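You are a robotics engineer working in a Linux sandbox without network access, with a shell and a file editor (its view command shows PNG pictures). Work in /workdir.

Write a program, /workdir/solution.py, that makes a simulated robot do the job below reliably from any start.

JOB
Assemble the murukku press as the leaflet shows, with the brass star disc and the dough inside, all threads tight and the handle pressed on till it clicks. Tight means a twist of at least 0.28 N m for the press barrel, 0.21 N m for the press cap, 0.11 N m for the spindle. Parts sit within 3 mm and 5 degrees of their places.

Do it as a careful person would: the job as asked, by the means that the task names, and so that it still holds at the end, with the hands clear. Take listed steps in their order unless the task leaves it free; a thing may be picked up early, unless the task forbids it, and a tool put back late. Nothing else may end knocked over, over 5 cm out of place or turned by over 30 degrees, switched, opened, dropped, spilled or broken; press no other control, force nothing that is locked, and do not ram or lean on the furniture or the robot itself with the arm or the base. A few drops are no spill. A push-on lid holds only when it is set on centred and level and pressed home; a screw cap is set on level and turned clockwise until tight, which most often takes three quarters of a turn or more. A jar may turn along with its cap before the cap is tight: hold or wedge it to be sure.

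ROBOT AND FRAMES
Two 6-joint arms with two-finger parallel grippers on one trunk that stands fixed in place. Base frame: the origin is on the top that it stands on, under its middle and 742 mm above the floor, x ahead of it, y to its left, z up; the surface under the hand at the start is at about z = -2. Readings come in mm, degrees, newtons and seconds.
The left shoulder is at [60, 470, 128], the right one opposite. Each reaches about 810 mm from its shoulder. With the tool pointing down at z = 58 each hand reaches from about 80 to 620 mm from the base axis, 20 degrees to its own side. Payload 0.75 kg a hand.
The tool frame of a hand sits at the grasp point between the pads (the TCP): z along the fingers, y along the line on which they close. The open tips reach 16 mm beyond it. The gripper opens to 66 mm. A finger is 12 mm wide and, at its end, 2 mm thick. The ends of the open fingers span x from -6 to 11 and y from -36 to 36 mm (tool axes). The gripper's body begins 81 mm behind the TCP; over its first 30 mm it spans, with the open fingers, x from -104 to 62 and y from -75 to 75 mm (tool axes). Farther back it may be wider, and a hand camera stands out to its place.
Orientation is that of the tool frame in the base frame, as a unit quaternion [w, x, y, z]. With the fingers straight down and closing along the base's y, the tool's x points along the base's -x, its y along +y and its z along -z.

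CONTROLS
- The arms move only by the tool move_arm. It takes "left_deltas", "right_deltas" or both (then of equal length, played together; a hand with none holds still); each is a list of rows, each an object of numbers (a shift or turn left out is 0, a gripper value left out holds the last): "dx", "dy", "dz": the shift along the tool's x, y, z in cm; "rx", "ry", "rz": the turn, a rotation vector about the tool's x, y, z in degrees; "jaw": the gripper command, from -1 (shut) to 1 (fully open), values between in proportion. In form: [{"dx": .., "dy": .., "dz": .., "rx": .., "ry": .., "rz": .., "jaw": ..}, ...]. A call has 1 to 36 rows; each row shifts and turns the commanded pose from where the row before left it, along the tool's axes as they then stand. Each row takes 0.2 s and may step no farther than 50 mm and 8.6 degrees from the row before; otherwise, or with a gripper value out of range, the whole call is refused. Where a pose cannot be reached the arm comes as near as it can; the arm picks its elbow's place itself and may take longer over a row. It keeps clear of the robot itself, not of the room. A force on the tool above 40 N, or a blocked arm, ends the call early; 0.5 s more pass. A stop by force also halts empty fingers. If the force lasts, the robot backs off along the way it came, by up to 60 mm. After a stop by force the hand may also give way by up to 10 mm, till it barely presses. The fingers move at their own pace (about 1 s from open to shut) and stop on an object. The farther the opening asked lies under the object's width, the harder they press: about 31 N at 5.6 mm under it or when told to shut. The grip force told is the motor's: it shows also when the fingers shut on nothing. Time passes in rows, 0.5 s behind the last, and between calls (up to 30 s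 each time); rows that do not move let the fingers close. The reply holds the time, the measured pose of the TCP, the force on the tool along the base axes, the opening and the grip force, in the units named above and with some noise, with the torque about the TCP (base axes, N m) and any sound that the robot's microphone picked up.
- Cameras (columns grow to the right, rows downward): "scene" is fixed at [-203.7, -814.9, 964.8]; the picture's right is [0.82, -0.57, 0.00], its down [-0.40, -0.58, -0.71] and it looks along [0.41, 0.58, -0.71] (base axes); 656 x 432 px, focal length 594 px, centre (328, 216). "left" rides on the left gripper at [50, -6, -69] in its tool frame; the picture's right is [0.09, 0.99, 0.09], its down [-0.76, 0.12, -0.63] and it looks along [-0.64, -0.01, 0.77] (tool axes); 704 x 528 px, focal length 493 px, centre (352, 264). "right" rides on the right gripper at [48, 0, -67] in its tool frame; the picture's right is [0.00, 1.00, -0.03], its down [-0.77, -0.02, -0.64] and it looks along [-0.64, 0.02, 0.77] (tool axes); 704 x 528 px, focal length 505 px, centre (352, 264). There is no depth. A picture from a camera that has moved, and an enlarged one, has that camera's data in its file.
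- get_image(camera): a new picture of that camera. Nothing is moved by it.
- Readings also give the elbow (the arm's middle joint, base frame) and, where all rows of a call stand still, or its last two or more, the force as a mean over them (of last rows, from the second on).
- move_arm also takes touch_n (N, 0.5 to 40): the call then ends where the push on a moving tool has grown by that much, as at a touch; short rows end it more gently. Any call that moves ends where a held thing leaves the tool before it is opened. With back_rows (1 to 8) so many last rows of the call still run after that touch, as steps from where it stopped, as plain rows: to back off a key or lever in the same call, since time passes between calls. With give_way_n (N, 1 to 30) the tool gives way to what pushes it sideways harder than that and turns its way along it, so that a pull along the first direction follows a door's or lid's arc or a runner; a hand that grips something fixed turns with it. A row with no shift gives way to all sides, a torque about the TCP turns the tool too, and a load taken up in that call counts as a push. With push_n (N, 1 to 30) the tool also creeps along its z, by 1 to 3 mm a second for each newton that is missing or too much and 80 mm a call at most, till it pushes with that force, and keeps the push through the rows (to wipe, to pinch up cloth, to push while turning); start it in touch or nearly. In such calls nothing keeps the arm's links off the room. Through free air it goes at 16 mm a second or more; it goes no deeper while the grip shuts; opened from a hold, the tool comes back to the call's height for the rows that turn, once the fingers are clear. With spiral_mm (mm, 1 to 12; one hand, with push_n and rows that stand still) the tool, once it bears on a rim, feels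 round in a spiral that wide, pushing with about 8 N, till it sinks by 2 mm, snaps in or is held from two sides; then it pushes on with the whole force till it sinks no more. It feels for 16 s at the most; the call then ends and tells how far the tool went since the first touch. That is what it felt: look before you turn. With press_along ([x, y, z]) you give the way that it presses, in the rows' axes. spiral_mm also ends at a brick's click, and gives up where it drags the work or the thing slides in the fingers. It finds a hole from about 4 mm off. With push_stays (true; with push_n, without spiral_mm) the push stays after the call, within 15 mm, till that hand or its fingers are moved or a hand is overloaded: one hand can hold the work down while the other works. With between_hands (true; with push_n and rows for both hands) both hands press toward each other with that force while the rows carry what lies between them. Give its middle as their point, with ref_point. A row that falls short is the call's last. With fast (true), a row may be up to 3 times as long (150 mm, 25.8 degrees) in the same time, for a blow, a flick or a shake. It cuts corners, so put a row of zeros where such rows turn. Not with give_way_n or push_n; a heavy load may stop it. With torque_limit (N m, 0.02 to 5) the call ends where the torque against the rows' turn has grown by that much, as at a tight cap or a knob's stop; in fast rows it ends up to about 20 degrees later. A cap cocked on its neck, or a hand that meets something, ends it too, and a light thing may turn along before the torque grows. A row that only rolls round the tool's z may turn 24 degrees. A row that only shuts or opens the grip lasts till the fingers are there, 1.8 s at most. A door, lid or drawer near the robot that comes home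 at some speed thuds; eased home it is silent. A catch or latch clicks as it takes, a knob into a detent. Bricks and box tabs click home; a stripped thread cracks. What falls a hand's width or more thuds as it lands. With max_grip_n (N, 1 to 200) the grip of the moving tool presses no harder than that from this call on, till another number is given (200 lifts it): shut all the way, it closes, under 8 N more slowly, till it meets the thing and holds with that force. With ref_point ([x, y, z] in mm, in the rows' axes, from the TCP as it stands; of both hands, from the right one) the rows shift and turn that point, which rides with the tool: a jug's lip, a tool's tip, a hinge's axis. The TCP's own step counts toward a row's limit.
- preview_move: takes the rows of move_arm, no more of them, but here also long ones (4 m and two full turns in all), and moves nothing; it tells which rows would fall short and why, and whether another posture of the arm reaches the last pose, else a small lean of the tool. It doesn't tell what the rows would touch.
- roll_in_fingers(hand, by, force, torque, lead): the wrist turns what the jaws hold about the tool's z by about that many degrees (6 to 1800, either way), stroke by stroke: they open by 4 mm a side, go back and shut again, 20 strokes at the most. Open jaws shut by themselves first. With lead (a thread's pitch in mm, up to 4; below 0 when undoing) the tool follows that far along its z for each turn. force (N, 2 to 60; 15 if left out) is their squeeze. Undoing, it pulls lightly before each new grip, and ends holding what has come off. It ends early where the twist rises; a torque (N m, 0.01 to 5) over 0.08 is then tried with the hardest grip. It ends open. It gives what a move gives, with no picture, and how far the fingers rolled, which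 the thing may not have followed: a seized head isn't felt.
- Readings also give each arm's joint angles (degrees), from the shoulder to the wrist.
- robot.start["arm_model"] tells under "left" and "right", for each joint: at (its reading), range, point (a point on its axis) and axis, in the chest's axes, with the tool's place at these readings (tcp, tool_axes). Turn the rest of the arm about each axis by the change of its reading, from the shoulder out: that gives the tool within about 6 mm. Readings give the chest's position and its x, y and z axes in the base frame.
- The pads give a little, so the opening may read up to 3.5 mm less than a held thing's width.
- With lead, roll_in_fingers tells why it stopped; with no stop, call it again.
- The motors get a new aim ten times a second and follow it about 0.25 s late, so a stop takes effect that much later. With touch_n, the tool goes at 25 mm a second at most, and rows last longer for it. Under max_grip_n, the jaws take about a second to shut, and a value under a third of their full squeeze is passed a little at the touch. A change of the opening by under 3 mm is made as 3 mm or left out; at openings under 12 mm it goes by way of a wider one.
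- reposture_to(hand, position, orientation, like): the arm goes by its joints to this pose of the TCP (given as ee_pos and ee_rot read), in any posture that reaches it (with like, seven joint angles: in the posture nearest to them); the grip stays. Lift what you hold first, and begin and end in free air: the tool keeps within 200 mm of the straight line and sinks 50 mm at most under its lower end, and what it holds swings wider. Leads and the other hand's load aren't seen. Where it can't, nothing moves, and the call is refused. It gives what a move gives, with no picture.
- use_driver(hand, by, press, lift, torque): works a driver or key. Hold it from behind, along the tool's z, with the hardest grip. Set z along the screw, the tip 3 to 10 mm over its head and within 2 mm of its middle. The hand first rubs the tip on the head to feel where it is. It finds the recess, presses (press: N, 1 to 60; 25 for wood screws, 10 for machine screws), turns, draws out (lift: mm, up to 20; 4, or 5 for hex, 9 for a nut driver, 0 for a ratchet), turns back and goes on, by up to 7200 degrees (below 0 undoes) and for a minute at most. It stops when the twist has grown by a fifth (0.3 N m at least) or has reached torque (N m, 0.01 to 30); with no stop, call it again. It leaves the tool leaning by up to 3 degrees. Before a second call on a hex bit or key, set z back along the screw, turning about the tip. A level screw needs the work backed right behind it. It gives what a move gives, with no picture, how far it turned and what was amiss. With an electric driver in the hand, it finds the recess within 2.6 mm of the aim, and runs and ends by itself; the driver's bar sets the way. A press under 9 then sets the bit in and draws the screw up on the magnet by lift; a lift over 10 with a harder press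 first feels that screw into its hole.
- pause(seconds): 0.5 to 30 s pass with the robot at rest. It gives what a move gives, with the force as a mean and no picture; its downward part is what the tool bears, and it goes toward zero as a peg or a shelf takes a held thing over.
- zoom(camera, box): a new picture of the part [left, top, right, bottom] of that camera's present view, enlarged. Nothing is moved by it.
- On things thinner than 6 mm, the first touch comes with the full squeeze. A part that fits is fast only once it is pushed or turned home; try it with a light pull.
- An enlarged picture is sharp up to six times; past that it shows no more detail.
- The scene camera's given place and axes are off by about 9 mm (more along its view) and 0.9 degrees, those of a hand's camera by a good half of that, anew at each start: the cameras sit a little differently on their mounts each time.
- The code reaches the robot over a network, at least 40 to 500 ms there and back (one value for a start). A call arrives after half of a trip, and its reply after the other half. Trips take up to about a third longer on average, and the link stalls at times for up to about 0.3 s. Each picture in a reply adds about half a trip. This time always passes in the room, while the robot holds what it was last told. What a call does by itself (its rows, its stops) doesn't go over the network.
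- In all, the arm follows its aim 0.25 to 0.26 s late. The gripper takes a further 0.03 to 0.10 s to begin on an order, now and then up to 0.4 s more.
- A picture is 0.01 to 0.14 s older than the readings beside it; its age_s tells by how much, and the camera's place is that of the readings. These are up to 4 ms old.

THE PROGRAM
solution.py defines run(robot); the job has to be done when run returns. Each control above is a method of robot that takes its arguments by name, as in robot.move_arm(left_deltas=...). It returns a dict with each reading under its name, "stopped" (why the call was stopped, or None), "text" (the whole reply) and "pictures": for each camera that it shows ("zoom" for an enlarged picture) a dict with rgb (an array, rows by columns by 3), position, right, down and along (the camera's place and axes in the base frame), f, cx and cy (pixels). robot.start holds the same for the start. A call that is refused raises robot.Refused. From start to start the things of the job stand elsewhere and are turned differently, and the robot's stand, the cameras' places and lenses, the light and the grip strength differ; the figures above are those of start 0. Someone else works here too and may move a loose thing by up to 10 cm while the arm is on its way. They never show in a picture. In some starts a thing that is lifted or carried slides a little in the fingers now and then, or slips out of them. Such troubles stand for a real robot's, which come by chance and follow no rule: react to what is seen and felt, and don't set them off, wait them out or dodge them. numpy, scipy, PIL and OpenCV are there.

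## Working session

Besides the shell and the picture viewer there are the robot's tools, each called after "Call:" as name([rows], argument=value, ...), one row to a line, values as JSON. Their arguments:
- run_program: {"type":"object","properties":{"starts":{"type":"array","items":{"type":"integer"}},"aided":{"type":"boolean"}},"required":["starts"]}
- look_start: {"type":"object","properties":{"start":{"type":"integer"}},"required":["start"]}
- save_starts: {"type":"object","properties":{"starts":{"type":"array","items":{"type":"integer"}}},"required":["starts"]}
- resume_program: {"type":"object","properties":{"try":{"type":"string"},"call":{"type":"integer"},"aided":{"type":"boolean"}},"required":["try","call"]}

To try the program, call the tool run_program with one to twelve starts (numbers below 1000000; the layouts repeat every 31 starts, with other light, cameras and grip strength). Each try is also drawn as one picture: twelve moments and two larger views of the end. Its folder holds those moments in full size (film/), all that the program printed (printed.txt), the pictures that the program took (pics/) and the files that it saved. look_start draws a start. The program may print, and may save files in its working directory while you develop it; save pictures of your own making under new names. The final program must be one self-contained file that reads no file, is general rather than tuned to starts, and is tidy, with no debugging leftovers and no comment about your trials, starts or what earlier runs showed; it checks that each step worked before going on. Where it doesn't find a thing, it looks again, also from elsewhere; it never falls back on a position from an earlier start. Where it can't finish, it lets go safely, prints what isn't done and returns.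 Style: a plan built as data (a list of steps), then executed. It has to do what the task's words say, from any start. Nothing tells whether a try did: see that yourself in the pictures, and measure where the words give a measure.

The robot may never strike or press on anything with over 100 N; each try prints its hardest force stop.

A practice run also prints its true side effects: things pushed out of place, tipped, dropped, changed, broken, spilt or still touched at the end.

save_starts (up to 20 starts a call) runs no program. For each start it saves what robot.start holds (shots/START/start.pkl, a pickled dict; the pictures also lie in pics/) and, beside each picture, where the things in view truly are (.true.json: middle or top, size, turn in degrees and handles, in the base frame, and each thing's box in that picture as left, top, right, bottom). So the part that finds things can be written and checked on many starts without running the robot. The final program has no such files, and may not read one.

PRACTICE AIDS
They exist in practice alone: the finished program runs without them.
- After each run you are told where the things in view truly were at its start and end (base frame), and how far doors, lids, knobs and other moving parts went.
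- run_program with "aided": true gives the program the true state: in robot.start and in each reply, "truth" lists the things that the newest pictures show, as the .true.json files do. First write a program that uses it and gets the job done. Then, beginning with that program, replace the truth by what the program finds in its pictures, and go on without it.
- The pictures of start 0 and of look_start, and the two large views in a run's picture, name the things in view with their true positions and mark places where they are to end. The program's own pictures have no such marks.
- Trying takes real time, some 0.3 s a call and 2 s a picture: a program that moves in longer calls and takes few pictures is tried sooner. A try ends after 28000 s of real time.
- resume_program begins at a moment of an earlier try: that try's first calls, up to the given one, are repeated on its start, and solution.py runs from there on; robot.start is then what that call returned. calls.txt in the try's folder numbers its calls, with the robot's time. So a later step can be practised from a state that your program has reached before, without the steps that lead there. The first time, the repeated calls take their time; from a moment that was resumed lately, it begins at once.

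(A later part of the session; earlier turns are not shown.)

```bash
cd /workdir && cat src/h_steps.py src/i_plan.py
```

```text
# --------------------------------------------------------------------- steps

GRIPS = {
    TRIPOD: Grip(68.5, 7.2, 11, tuple(a for a in range(0, 360, 15) if 20 < a % 120 < 100),
                 ahead=3.2, aside=32.5, lean=20),
    DISC: Grip(1.3, 55.0, 12, ahead=5.5, lean=13, sink=3.0),
    BARREL: Grip(63.0, 56.0, 12, lean=20),
    DOUGH: Grip(43.0, 43.0, 12, lean=27, force=4.0),
    PISTON: Grip(11.0, 17.8, 8),
    CAP: Grip(16.0, 27.9, 20, range(30, 360, 60), ahead=0.5),
    SPINDLE: Grip(71.0, 23.6, 20, ahead=0.5),
    HANDLE: Grip(3.0, 21.4, 20, range(0, 360, 180), ahead=3.2),
}
FEELING = np.array([(x, y, 0) for x, y in product(np.arange(-3.5, 3.6, 0.25), repeat=2)])  # where a mouth may be


@dataclass(frozen=True)
class Joint:
    """How a part goes onto the press; heights are above the table, at scale 1."""
    part: Part
    base: Part          # the part on or in whose mouth it is set
    entry: float        # it has found the mouth once it has sunk this far
    off_centre: float   # or if it rests this near the mouth's middle
    depth: float        # how far it is lowered before it is let go
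    loose: float        # its height once it is let go
    home: float         # its height in the finished press
    play: float = 2.0   # how far it may seem to be from these heights
    lean: float = 5.0   # how far it may seem to lean
    tries: int = 10     # how often the mouth is felt for before it is looked at anew
    turn: float = 0.0   # how far it is screwed in before it is let go
    pitch: float = 0.0
    tight: float = 0.0  # N m


def find_parts(rig):
    """Find all parts, and calibrate the arms on them."""
    world = rig.world

    def missing():
        return [part for part in PARTS if part not in world.current]

    overview = []
    for arm in rig.arms:
        rig.employ(arm)
        for view in SURVEY:
            arm.move(rig.mirrored(arm, *view))
            overview.append(arm.look())
        arm.mount = fit_camera_mount(overview[-len(SURVEY):], arm.mount, arm.opening)
        for picture in overview[-len(SURVEY):]:
            world.observe(arm.adopt(picture, picture.q), missing())
    for picture in overview:
        picture.camera = nudged(picture.arm.camera_at(picture.q)[0], picture.slack)
        world.observe(picture, missing())
    for arm in rig.arms:
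        for part in missing():
            with suppress(Failure):
                rig.search(rig.employ(arm), part, rig.mirrored(arm, *SURVEY[0])[:3, 3])
    if missing():
        raise Failure("not to be seen: " + ", ".join(part.name for part in missing()))
    world.fixtures = world.current[SPINDLE].at + HOLDER
    rig.room = table_room(world, overview)


def stand_tripod(rig, joints):
    """Stand the tripod where the arms reach the joints with ease."""
    world = rig.world
    reaches = []
    for joint in joints:
        grip, seat = GRIPS[joint.part], pose((0, 0, world.table + world.scale * (joint.loose + joint.depth)))
        arm = rig.left if grip.lean else rig.right
        reaches.append((arm, arm.reach_with(grip.tool_poses(seat @ spun(-grip.headings[0]), world.scale)[0])))
    arm = rig.working if rig.working.load else rig.pick(TRIPOD, GRIPS[TRIPOD])
    site = best_site(world, rig.room, reaches)
    site = min((site @ spun(a) for a in (0, 120, 240)), key=lambda T: arm.effort(T @ inverse(arm.load.pose)))
    rig.site = site[:3, 3]
    rig.put_down(arm, site)
    rig.inspect(TRIPOD, 0.0, rig.site)
    if flat_distance(world.current[TRIPOD].at, rig.site) > 8 or tilt_of(world.current[TRIPOD].pose) > 2:
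        raise Failure("the tripod does not stand where it should")


def likeliest_shift(misses):
    """How far from where it was seen a mouth most likely is, given the shifts at which it was missed."""
    chance = np.exp(-np.linalg.norm(FEELING, axis=1))
    for miss in misses:
        chance *= 1 - 0.85 * np.exp(-np.linalg.norm((FEELING - miss)[:, :2], axis=1) ** 4)
    return FEELING[chance.argmax()]


def offer(rig, arm, joint):
    """Bring the load to the mouth of its base, and feel it in."""
    world, load = rig.world, arm.load
    rig.look_at_press(arm, joint.base)
    if rig.press_strayed():
        raise Failure("the press has been moved")
    mouth, depth, landings = world.top_of(joint.base), world.scale * joint.depth, []

    def aimed(shift=0):
        return load.tool_for(mouth + shift, arm.outward(mouth) + joint.turn / 2)

    def offset():
        return apply(arm.tool, load.foot) - mouth

    def mouth_seen():
        return world.top_of(joint.base) + world.drift(arm.look(), joint.base)

    rig.hover(arm, joint.base, aimed())
    for _ in range(joint.tries):
        shift = likeliest_shift(landings)
        for _ in range(3):
            arm.move(raised(aimed(shift), 8), 5)
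            arm.settle(aimed(shift), load.foot, (0.6, 2.0, 0.8), above=6.0)
            believed, mouth = offset(), mouth_seen()
            if np.linalg.norm(offset() - believed) < 1:
                break
        arm.dip(load.foot, offset()[2] + min(depth, joint.entry + 2), 2.0 if depth else 0.0)
        if joint.off_centre:
            mouth = mouth_seen()
        landings.append(offset())
        rim = max(0, np.median(landings, axis=0)[2] - 0.8)
        arm.roll(joint.turn, 15)
        if offset()[2] < rim - joint.entry or np.hypot(*offset()[:2]) < joint.off_centre:
            if depth > 20:
                arm.move(raised(aimed(shift), 12 - depth), 3)
            if joint.depth > joint.entry + 2:
                arm.move(raised(aimed(shift), -depth), 3, touching=True)
            return
        arm.roll(-joint.turn, 15)
        arm.lift(4 - offset()[2])
    raise Failure(f"the {joint.part.name} does not find its place on the {joint.base.name}")


def sits_right(rig, joint, turn=0):
    """Whether the part is seen to sit on its base, with the camera turned by so much."""
    proud = rig.inspect(joint.part, joint.loose, rig.world.top_of(joint.base), turn)
    level = tilt_of(rig.world.current[joint.part].pose) < joint.lean
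    return level and joint.home - joint.loose - joint.play < proud < joint.play


def set_on(rig, joint):
    """Take a part from where it lies, set it on the press and let go."""
    world, part, grip = rig.world, joint.part, GRIPS[joint.part]
    if part in world.mounted and sits_right(rig, joint, turn=50):
        return
    rig.draw_press_back()
    if not rig.working.load:
        arm = rig.arm_for(part, grip)
        seen_by = [sighting.picture.arm for sighting in world.current[joint.base].sightings]
        if arm not in seen_by and part not in world.mounted:
            rig.look_at_press(arm, joint.base)
        rig.pick(part, grip)
    offer(rig, rig.working, joint)
    rig.release(rig.working, grip)
    if not sits_right(rig, joint):
        raise Failure(f"the {part.name} does not sit right")


def turn_to_stop(arm, tight, friction):
    """Turn clockwise as far as the wrist goes and the grip holds; returns whether the twist is well over tight."""
    step, gripped = 28, arm.opening
    while arm.rolled + step < ROLL_RANGE and arm.opening > gripped - 1.2:
        arm.roll(step, 15)
        twist = arm.twist() - friction
        if twist > 1.3 * tight and (twist > 1.3 * tight + 0.1 or arm.twist(0.6) - friction > 1.3 * tight):
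            return True
        step = 7 if twist > 0.7 * tight else 28
    return False


def screw_home(rig, joint):
    """Screw a part on, stroke by stroke, until it is tight."""
    world, part, arm = rig.world, joint.part, rig.employ(rig.right)
    grip = replace(GRIPS[part], ahead=0.5, lean=0.0)
    if not world.current[part].sightings:
        rig.look_at_press(arm, part)
    rig.draw_press_back()
    axis, yaw = world.current[part].at, world.current[part].yaw
    height, home = axis[2], world.table + world.scale * joint.home

    def placed():
        return pose((*axis[:2], height), (0, 0, yaw))

    def wound_back():
        """The grasp that leaves the wrist the longest stroke, and the wrist's turn in it."""
        grasps = grip.tool_poses(placed(), world.scale)
        turns = [(T, arm.handedness * q[5]) for T in grasps if (q := arm.joints_for(T)) is not None]
        if not turns:
            raise Failure("the press is out of reach")
        return min(turns, key=lambda option: (option[1] + ROLL_RANGE - 6) % 360)

    arm.set_opening(grip.opening(world.scale))
    rig.reach_round(arm, part, wound_back()[0], (0.8, 1.2, 0.8))
    arm.roll(-3, 3)
    arm.roll(3, 3)
    friction = max(0.0, arm.twist(0.6))
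    world.expect_press(axis)
    for _ in range(int(1.5 * max(0, height - home) / joint.pitch) + 3):
        rig.close_on(arm, part, grip)
        start, first, free = arm.rolled, arm.tool[:3, 3], arm.aim - arm.drive * arm.lag
        arm.command([free + share * arm.pressing(5.0) for share in (0.5, 1)])
        tight = turn_to_stop(arm, joint.tight, friction)
        axis, yaw = (first + arm.tool[:3, 3]) / 2, heading_of(arm.tool) - grip.headings[0]
        height = max(home, height - joint.pitch * (arm.rolled - start) / 360)
        arm.relax()
        rig.release(arm, grip)
        if tight:
            break
        axis = world.between_fingers(arm.look(), part, placed())
        grasp, turn = wound_back()
        arm.roll(turn - arm.rolled, 20)
        arm.settle(grasp, within=(1.2, 1.5, 1.0))
    proud = rig.inspect(part, joint.home, axis)
    if not tight or proud > joint.play:
        raise Failure(f"the {part.name} is not screwed home")


def press_home(rig, joint):
    """Press on the middle of a part with the shut fingers, harder and harder until it clicks."""
    world, part, arm = rig.world, joint.part, rig.employ(rig.right)
    if not world.current[part].sightings:
        rig.look_at_press(arm, part)
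    top = world.top_of(part)
    T = arm.eased(pointing_down(top, arm.outward(top)) @ pose(-FINGERTIP))
    arm.set_opening(0)
    for forces in ((8, 12, 16, 20), (10, 28), (10, 38)):
        if arm.clicked:
            break
        rig.hover(arm, part, T)
        arm.move(raised(T, 5), 5)
        arm.settle(T, within=(0.8, 1.5, 0.8), above=3.0)
        arm.dip(FINGERTIP, arm.tool[2, 3] - T[2, 3] + 1, 3.0)
        with suppress(Stopped):
            for force in forces:
                upright = arm.joints_for(at_height(T, arm.tool[2, 3]), arm.q)
                arm.command([upright - arm.sag + arm.pressing(force) - arm.lag * ELBOW] * 3)
                if arm.clicked:
                    break
        arm.relax()
    rig.travel(arm, T)
    arm.set_opening(FULL_OPENING)
    proud = rig.inspect(part, joint.home, top)
    if not arm.clicked or proud > joint.play:
        raise Failure(f"the {part.name} has not clicked home")


def clear_hands(rig):
    rig.employ(None)


# ---------------------------------------------------------------------- plan

DISC_JOINT = Joint(DISC, TRIPOD, entry=2, off_centre=2.0, depth=0, loose=65.25, home=65.25, play=3.5)
BARREL_JOINT = Joint(BARREL, TRIPOD, entry=0.6, off_centre=1.0, depth=2, loose=75.5, home=68.3, play=2.5,
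                     pitch=2.0, tight=0.28)
DOUGH_JOINT = Joint(DOUGH, BARREL, entry=6, off_centre=0, depth=35, loose=68.1, home=68.1, play=14.0, lean=20.0)
PISTON_JOINT = Joint(PISTON, BARREL, entry=4, off_centre=0, depth=24, loose=128.0, home=128.0, play=4.0)
CAP_JOINT = Joint(CAP, BARREL, entry=2, off_centre=1.5, depth=0.5, loose=153.0, home=147.5, tries=1,
                  pitch=2.0, tight=0.21)
SPINDLE_JOINT = Joint(SPINDLE, CAP, entry=2.5, off_centre=0, depth=3.5, loose=170.5, home=150.3, play=3.0,
                      turn=310, pitch=5.0, tight=0.11)
HANDLE_JOINT = Joint(HANDLE, SPINDLE, entry=3, off_centre=0, depth=9, loose=236.5, home=235.3, play=4.0, lean=8.0)

PLAN = [
    ("find the parts", find_parts),
    ("stand the tripod within reach", stand_tripod, (BARREL_JOINT, HANDLE_JOINT)),
    ("lay the star disc into the ring", set_on, DISC_JOINT),
    ("set the barrel into the ring", set_on, BARREL_JOINT),
    ("screw the barrel tight", screw_home, BARREL_JOINT),
    ("put the dough into the barrel", set_on, DOUGH_JOINT),
    ("lay the piston on the dough", set_on, PISTON_JOINT),
    ("set the cap on the barrel", set_on, CAP_JOINT),
    ("screw the cap tight", screw_home, CAP_JOINT),
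    ("set the spindle into the cap", set_on, SPINDLE_JOINT),
    ("screw the spindle tight", screw_home, SPINDLE_JOINT),
    ("set the handle on the spindle", set_on, HANDLE_JOINT),
    ("press the handle on till it clicks", press_home, HANDLE_JOINT),
    ("take the hands clear", clear_hands),
]
ATTEMPTS = 6


def carry_out(robot, rig, name, action, *arguments):
    """Try a step until its own check passes; returns whether it did."""
    for _ in range(ATTEMPTS):
        try:
            action(rig, *arguments)
            return True
        except (Failure, robot.Refused) as trouble:
            print(f"{name}: {trouble}")
        with suppress(Failure, robot.Refused):
            rig.recover()
    return False


def give_up(robot, rig):
    """Put back what is held, and take the hands clear."""
    arm = rig.working
    with suppress(Failure, robot.Refused):
        if arm.load:
            rig.put_down(arm, arm.load.source)
    with suppress(Failure, robot.Refused):
        arm.set_opening(FULL_OPENING)
        clear_hands(rig)


def run(robot):
    rig = Rig(robot)
    for number, step in enumerate(PLAN):
        if not carry_out(robot, rig, *step):
            give_up(robot, rig)
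            print("Not done: " + "; ".join(name for name, *_ in PLAN[number:]))
            return
    print("The press is assembled.")
```

```bash
cd /workdir && cat src/d_arm.py
```

```text
# ---------------------------------------------------------------------- arms

JOINTS = [0, 1, 3, 4, 5, 6]                                     # the readings that are real joints
FRICTION_LAG = np.array([0.10, 0.9, 0.45, 0.15, 0.25, 0.15])    # how far each joint trails its aim
JERK = np.array([0.03, 0.08, 0.06, 0.25, 0.3, 0.15])            # how far each joint may miss a small step
STIFFNESS = np.array([0.75, 4.6, 4.0, 1.36, 0.65, 0.24])        # N m per degree
SHOULDER, ELBOW, ROLL = np.eye(6)[[1, 2, 5]]
ROLL_RANGE = 171.0
BACKMOST = -30.0    # with the shoulder farther back, the elbow swings out behind the arm's foot
SPAN = 535.0    # from shoulder to wrist; beyond it the joints' friction reads as a force near the robot's limit
# Expected size of an arm's errors: joint offsets, base shift and tilt, camera shift and turn.
ERROR_SPREAD = np.array([1.5, 0.5, 0.6, 3, 3, 3, 5, 5, 2, 0.25, 0.25, 0.3, 0.2, 0.3, 0.2, 0.2, 0.2])


@dataclass(frozen=True)
class Grip:
    """How a part is held; lengths on the part are at scale 1."""
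    level: float                            # height of the fingers' ends on the part
    width: float
    spare: float                            # how much wider the fingers open round it
    headings: tuple = range(0, 360, 15)     # those that suit the part's shape
    ahead: float = 2.5                      # place of the part's axis along the tool's x
    aside: float = 0.0                      # how far beside its axis the part is taken
    behind: float = 0.0                     # and how far short of it
    lean: float = 0.0                       # how far the fingers point ahead, for more reach
    sink: float = 0.0                       # how much lower the fingers go, unless they touch down
    force: float = 200.0

    def opening(self, scale):
        return min(FULL_OPENING, scale * self.width + self.spare)

    def fits(self, opening, scale):
        return 0.8 * scale * self.width - 3 < opening < 1.15 * scale * self.width + 1

    def tool_poses(self, placed, scale):
        hand = pose(turn=(0, -self.lean, 0)) @ pose((-self.ahead, 0, -FINGERTIP[2]))
        point = scale * np.array([-self.behind, self.aside, self.level])
        return [placed @ spun(heading) @ pointing_down(point, facing) @ hand
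                for heading in self.headings for facing in ((0, 180) if self.aside else (0,))]


@dataclass(eq=False)
class Load:
    """A part in the fingers."""
    part: Part
    grip: Grip
    scale: float
    pose: np.ndarray        # in the tool frame
    source: np.ndarray      # where it was taken from

    @property
    def foot(self):
        return self.pose[:3, 3]

    @property
    def cloud(self):
        return apply(self.pose, self.scale * self.part.cloud)

    def shape(self, opening):
        """What the part looks like between fingers this far apart."""
        if self.part is DOUGH:
            across, squash = self.pose[1, :3], 1 - opening / (self.scale * self.grip.width)
            return replace(DOUGH, warp=np.eye(3) - np.clip(squash, 0, 0.3) * np.outer(across, across))
        return AS_HELD.get(self.part, self.part)

    def tool_for(self, at, heading):
        """The tool pose that holds the part upright at this point."""
        T = inverse(self.pose)
        return pose(at) @ spun(heading - heading_of(T)) @ T


class Arm:
    """One arm: its calibrated kinematics, and moves that make up for its soft joints."""

    def __init__(self, robot, side):
        self.robot, self.side = robot, side
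        model = robot.start["arm_model"][side]
        chest = np.array(robot.start["chest position"], float)
        self.home = np.array(model["at"], float)[JOINTS]
        self.limits = np.array(model["range"], float)[JOINTS]
        self.hinges = np.array(model["point"], float)[JOINTS] + chest
        self.axes = unit(np.array(model["axis"], float)[JOINTS])
        self.home_pose = pose_from_axes(model["tcp"] + chest, model["tool_axes"])
        self.shoulder = self.hinges[1]
        self.wrist = apply(inverse(self.home_pose), self.hinges[4])
        self.handedness = np.sign(self.axes[5] @ self.home_pose[:3, 2])
        self.errors = np.zeros(len(ERROR_SPREAD))
        self.aim = self.home.copy()     # the joint angles last commanded
        self.commanded = self.home_pose
        self.sag = np.zeros(6)          # how far each joint rests beside its aim
        self.lag = FRICTION_LAG.copy()
        self.stuck = np.zeros(6, bool)
        self.drive = np.zeros(6)        # the way that each joint was last driven
        self.load = None
        self.clicked = False
        self.take_readings(robot.start)
        self.first_picture = Picture(robot.start["pictures"][side])
        self.mount = inverse(self.tool) @ self.first_picture.camera

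    # kinematics

    def chain(self, q):
        """Tool pose, hinge axes and hinge points at the joint angles q."""
        T, axes, hinges = np.eye(4), [], []
        for axis, hinge, angle in zip(self.axes, self.hinges, q - self.home):
            axes.append(T[:3, :3] @ axis)
            hinges.append(apply(T, hinge))
            turn = pose(turn=axis * angle)
            turn[:3, 3] = hinge - turn[:3, :3] @ hinge
            T = T @ turn
        return T @ self.home_pose, np.array(axes), np.array(hinges)

    def true_chain(self, q):
        """The same for readings q, corrected by the calibration."""
        foot = self.hinges[0]
        base = pose(foot + self.errors[6:9], (*self.errors[9:11], 0)) @ pose(-foot)
        T, axes, hinges = self.chain(q + self.errors[:6])
        return base @ T, axes @ base[:3, :3].T, apply(base, hinges)

    @property
    def tool(self):
        return self.true_chain(self.q)[0]

    @property
    def rolled(self):
        """How far the wrist stands turned clockwise, seen from above."""
        return self.handedness * self.q[5]

    @property
    def camera_mount(self):
        return pose(FINGERTIP + self.errors[11:14], self.errors[14:17]) @ pose(-FINGERTIP) @ self.mount

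    def camera_at(self, q):
        """The camera's pose, and how it is nudged by each of the arm's errors."""
        tool, axes, hinges = self.true_chain(q)
        camera = tool @ self.camera_mount
        eye, tool_axes = camera[:3, 3], tool[:3, :3].T
        return camera, np.hstack([
            hinge_steps(axes, hinges, eye), slide_steps(np.eye(3)), hinge_steps(np.eye(3)[:2], hinges[0], eye),
            slide_steps(tool_axes), hinge_steps(tool_axes, apply(tool, FINGERTIP), eye)])

    def span(self, T):
        return np.linalg.norm(apply(T, self.wrist) - self.shoulder)

    def eased(self, target):
        """The target, leaned about the fingertips as far as the arm needs to reach it with ease."""
        axis = toward(self.outward(target[:3, 3]) - 90)
        for lean in range(45):
            T = nudged(target @ pose(FINGERTIP), np.r_[0, 0, 0, lean * axis]) @ pose(-FINGERTIP)
            if self.span(T) < SPAN or tilt_of(T) < 135:
                break
        return T

    def joints_for(self, target, q=None):
        """Readings at which the tool truly is at target; None if it is out of reach."""
        if q is None:
            out = self.outward(target[:3, 3])
            q = np.array([out * self.axes[0][2], 15, 80, 0, 85, self.handedness * wrapped(out - heading_of(target))])
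        for _ in range(25):
            T, axes, hinges = self.true_chain(q)
            miss = difference(target, T)
            if abs(miss).max() < 1e-3:
                inside = np.all(q > self.limits[:, 0] + (2, 2, 12, 2, 2, 2)) and np.all(q < self.limits[:, 1] - 1.5)
                return q if inside else None
            step = np.linalg.lstsq(hinge_steps(axes, hinges, T[:3, 3]), miss, rcond=None)[0]
            q = q + step * min(1, 20 / abs(step).max())
        return None

    def reaches(self, target):
        return self.joints_for(target) is not None

    def reach_with(self, T):
        """How far from the shoulder the origin may lie for this tool pose, which heads along x."""
        ahead, _, height = apply(T, self.wrist)
        return np.sqrt(SPAN ** 2 - (height - self.shoulder[2]) ** 2) - ahead

    def effort(self, T):
        """How awkward a tool pose is, by stretching, folding and wrist turning."""
        q = self.joints_for(T)
        if q is None or abs(q[5]) > ROLL_RANGE - 20:
            return np.inf
        stretch, fold = max(0, self.span(T) + 15 - SPAN), max(0, BACKMOST + 18 - q[1])
        return stretch / 2 + fold / 2 + abs(q[5] - self.q[5]) / 50 + abs(q[5]) / 40

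    def outward(self, point):
        """The heading at which the wrist is unrolled above this point."""
        return bearing(point - self.shoulder)

    # readings

    def take_readings(self, reply):
        self.reply = reply
        w, x, y, z = self.reading("ee_rot")
        told = pose(self.reading("ee_pos"), Rotation.from_quat([x, y, z, w]).as_rotvec(degrees=True))
        q = self.reading("joint angles")[JOINTS]
        T, axes, hinges = self.chain(q)
        trust = np.array([0.5, 0.5, 0.5, 0.8, 0.8, 0.8])
        rows = np.r_[hinge_steps(axes, hinges, T[:3, 3]) * trust[:, None], np.eye(6)]
        self.q = q + np.linalg.lstsq(rows, np.r_[difference(told, T) * trust, np.zeros(6)], rcond=None)[0]
        self.opening = float(self.reading("opening"))
        self.clicked |= bool(re.search(r"heard:.*(snap|click)", reply["text"]))
        return reply

    def reading(self, name):
        return np.array(self.reply[f"{self.side}_{name}"], float)

    # moves

    def send(self, rows, **options):
        self.take_readings(self.robot.move_arm(**{f"{self.side}_deltas": rows}, **options))
        if self.reply["stopped"]:
            self.aim, self.commanded, self.drive = self.q.copy(), self.chain(self.q)[0], np.zeros(6)
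            raise Stopped(self.reply["stopped"])

    def command(self, aims):
        """Send the joints these aims, one after the other."""
        rows = []
        for aim in aims:
            goal = self.chain(aim)[0]
            step = difference(inverse(self.commanded) @ goal, np.eye(4))
            count = int(max(np.linalg.norm(step[:3]) / 48, np.linalg.norm(step[3:]) / 8.4)) + 1
            for left in range(count, 0, -1):
                rows.append(self.row(difference(inverse(self.commanded) @ goal, np.eye(4)) / left))
        self.aim = aims[-1]
        for first in range(0, len(rows), 36):
            self.send(rows[first:first + 36])

    def row(self, step):
        """A row for this step in the tool's axes, rounded as the robot rounds it."""
        values = np.round(np.r_[step[:3] / 10, step[3:]], 2)
        self.commanded = self.commanded @ pose(values[:3] * 10, values[3:])
        return dict(zip(("dx", "dy", "dz", "rx", "ry", "rz"), map(float, values)))

    def follow(self, poses, touching=False):
        """Take the tool through the poses, each joint's aim leading it by its friction lag."""
        path = [self.q]
        for T in poses:
            path.append(self.joints_for(T, path[-1]))
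            if path[-1] is None:
                raise Failure(f"the {self.side} hand cannot reach {np.round(T[:3, 3])}")
        aims = []
        for last, q in zip(path, path[1:]):
            self.drive = np.clip(self.drive + (q - last) / 0.1, -1, 1)
            count = int(abs(q[2] - last[2]) / np.interp(q[2], (50, 80), (3, 10))) + 1
            aims.extend(np.linspace(last, q, count + 1)[1:] - self.sag + self.drive * self.lag)
        self.command(aims)
        if not touching:
            self.learn(0.8 * np.clip(path[-1] - self.q, -3, 3))

    def learn(self, short):
        """From now on lead the joints by so much more, as long as they keep their direction."""
        lag = np.clip(self.lag + 0.5 * short * self.drive, 0.6 * FRICTION_LAG, 1.6 * FRICTION_LAG)
        self.sag -= short - (lag - self.lag) * self.drive
        self.lag = lag

    def line_to(self, target, pace):
        """Poses along a straight move, pace mm apart, with the wrist rolling within its range."""
        start = self.tool
        goal = self.joints_for(target)
        if goal is None:
            raise Failure(f"the {self.side} hand cannot reach {np.round(target[:3, 3])}")
        roll = self.handedness * (goal[5] - self.q[5])
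        step = difference(target @ spun(-roll), start)
        count = int(max(np.linalg.norm(step[:3]) / pace, np.linalg.norm(step[3:] + roll * start[:3, 2]) / 7)) + 1
        shares = np.cumsum(np.r_[0.4, np.ones(count - 1), 0.4, 0.2])
        return [nudged(start, share * step) @ spun(share * roll) for share in shares / shares[-1]]

    def move(self, target, pace=30.0, touching=False):
        self.follow(self.line_to(target, pace), touching)

    def settle(self, target, point=FINGERTIP, within=(0.5, 1.0, 0.8), above=0.0):
        """Bring a point of the tool to its place, within (sideways mm, height mm, degrees).

        With above, it stays that much higher, where the shoulder alone would swing it to its place.
        """
        care = 1 / np.array([within[0], within[0], within[1], within[2], within[2], 2.0])
        held_up = 0
        for attempt in range(25):
            T, axes, hinges = self.true_chain(self.q)
            rates = hinge_steps(axes, hinges, apply(T, point))
            beside_swing = np.diag(care)
            beside_swing[:2, 2] = -care[:2] * rates[:2, 1] / rates[2, 1]
            miss = beside_swing @ difference(target @ pose(point), T @ pose(point))
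            miss[2] += care[2] * above
            if max(np.hypot(*miss[:2]), abs(miss[2]), np.hypot(*miss[3:5])) < max(1, attempt / 10):
                return
            held_up = held_up + 1 if miss[2] < -1 - 1.5 * care[2] else 0
            if held_up > 3 or np.any(abs(self.aim + self.sag - self.q) > 2 * FRICTION_LAG + 3 / STIFFNESS.clip(2)):
                break
            self.jog(self.fewest_joints_step(beside_swing @ rates, miss))
        self.relax()

    def jog(self, step):
        """Move some joints a little; one that turns back first takes up its lag."""
        before, way = self.q, np.sign(step)
        drive = np.where(way, way, self.drive.clip(-0.7, 0.7))
        stride = np.where(self.stuck, way * np.maximum(abs(step) / 2, 0.2 * FRICTION_LAG), 0.8 * step)
        change = (drive - self.drive) * self.lag + stride
        self.drive = drive
        self.command([self.aim + change / 2, self.aim + change])
        self.stuck = (self.q - before) * way < np.minimum(0.06, abs(step) / 2)
        self.learn(0.7 * (self.aim - self.q + self.sag - drive * self.lag) * abs(way) * ~self.stuck)

    @staticmethod
    def fewest_joints_step(rates, miss):
        """A joint step that cancels miss; joints move in jerks, so it spares those it can."""
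        jerk = np.square(rates * JERK).sum(0)
        best = np.inf, None
        for used in product((False, True), repeat=6):
            used = np.array(used)
            step = np.zeros(6)
            step[used] = np.linalg.lstsq(rates[:, used], miss, rcond=None)[0]
            left = np.square(rates @ step - miss).sum()
            if left < max(0.6, 0.2 * miss @ miss):
                best = min(best, (left + jerk[used].sum(), step), key=lambda option: option[0])
        return best[1]

    def dip(self, point, depth, force):
        """Lower a point of the tool by the shoulder alone, the elbow braced against what it meets."""
        lever = flat_distance(apply(self.tool, point), self.shoulder)
        drive = SHOULDER + 0.5 * ELBOW
        braced = self.aim + (drive - self.drive) * self.lag
        self.drive = drive
        swing = depth / lever / RAD + force * lever / 1000 / STIFFNESS[1]
        self.command([(self.aim + braced) / 2,
                      *(braced + angle * SHOULDER for angle in np.linspace(0, swing, int(abs(swing) / 0.2) + 2))])

    def lift(self, height):
        """Raise the tool by at least this much, by the shoulder alone."""
        goal = self.tool[2, 3] + height
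        self.relax()
        for _ in range(6):
            if self.tool[2, 3] < goal:
                self.jog(-0.7 * SHOULDER)

    def pressing(self, force):
        """How far the aims of shoulder and elbow have to lead for the tool to press down with force."""
        T, axes, hinges = self.true_chain(self.q)
        torques = np.cross(axes, (T[:3, 3] - hinges) / 1000) @ (-force * UP)
        return (torques / STIFFNESS + np.sign(torques) * self.lag) * (SHOULDER + ELBOW)

    def relax(self):
        """Stop pressing on anything."""
        self.drive = np.zeros(6)
        self.command([self.q - self.sag] * 2)

    def roll(self, angle, pace):
        """Turn the wrist alone, clockwise as seen from above."""
        if not angle:
            return
        count = int(abs(angle) / pace) + 1
        rows = [self.row(np.r_[np.zeros(5), angle / count]) for _ in range(count)]
        self.aim = self.aim + self.handedness * count * rows[0]["rz"] * ROLL
        self.drive[5] = self.handedness * np.sign(angle)
        self.send(rows)

    def twist(self, seconds=0.0):
        """The wrist's clockwise torque, friction included; as a mean if it is given some time."""
        if seconds:
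            self.take_readings(self.robot.pause(seconds=seconds))
        return -float(self.reading("ft_torque") @ self.chain(self.q)[0][:3, 2])

    def set_opening(self, opening, force=200.0):
        """Move the fingers, and wait until they are there or squeeze something."""
        jaw = float(np.clip(2 * opening / FULL_OPENING - 1, -1, 1))
        for _ in range(5):
            with suppress(Stopped):
                self.send([{"jaw": jaw}, {"jaw": jaw}], max_grip_n=force)
            squeezing = self.opening > opening and self.reading("grip_force") > min(10, 0.7 * force)
            if squeezing or abs(self.opening - opening) < 3:
                return

    # the camera

    def look(self):
        """A new picture, in which the load is measured and masked out."""
        picture = self.adopt(Picture(self.robot.get_image(camera=self.side)["pictures"][self.side]), self.q)
        if self.load:
            self.measure_load(picture)
            picture.block(apply(self.tool, self.load.cloud))
        return picture

    def adopt(self, picture, q):
        """Give a picture the camera's pose at the readings q, and mask the fingers out."""
        picture.arm, picture.q, picture.slack = self, q.copy(), np.zeros(6)
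        picture.camera, picture.blocked = self.camera_at(q)[0], np.zeros_like(picture.blocked)
        fingers = picture.camera @ inverse(self.mount)
        for side in (1, -1):
            picture.block(apply(fingers, np.r_[finger_section(self.opening, side, 0),
                                               finger_section(self.opening, side, 60)]))
        return picture

    def measure_load(self, picture):
        """Refit the load's pose in the fingers."""
        load, spread = self.load, (2, 0.6, 2, 2, 2, 5)
        shape = load.shape(self.opening)
        camera, picture.camera = picture.camera, self.camera_mount
        fine = 0.7 * picture.pixels_per_mm(apply(load.pose, load.scale * shape.height * UP))
        best = fit_outline(picture, shape.outline, load.pose, load.scale, spread, [fine] * 4)
        for swing, ahead, down in product((0, 7, -7, 14, -14, 21, -21), (0, 5, -5), (0, 5, 10)):
            slide = pose(FINGERTIP + (ahead, 0, down), (0, swing, 0)) @ pose(-FINGERTIP)
            fit = fit_part(picture, shape, slide @ load.pose, load.scale, spread)
            if fit and (best is None or fit.quality > best.quality + 0.03):
                best = fit
            if best and best.quality > SURE_FIT:
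                break
        picture.camera = camera
        if best and best.quality > GOOD_FIT - 0.04:
            load.pose = best.pose
```

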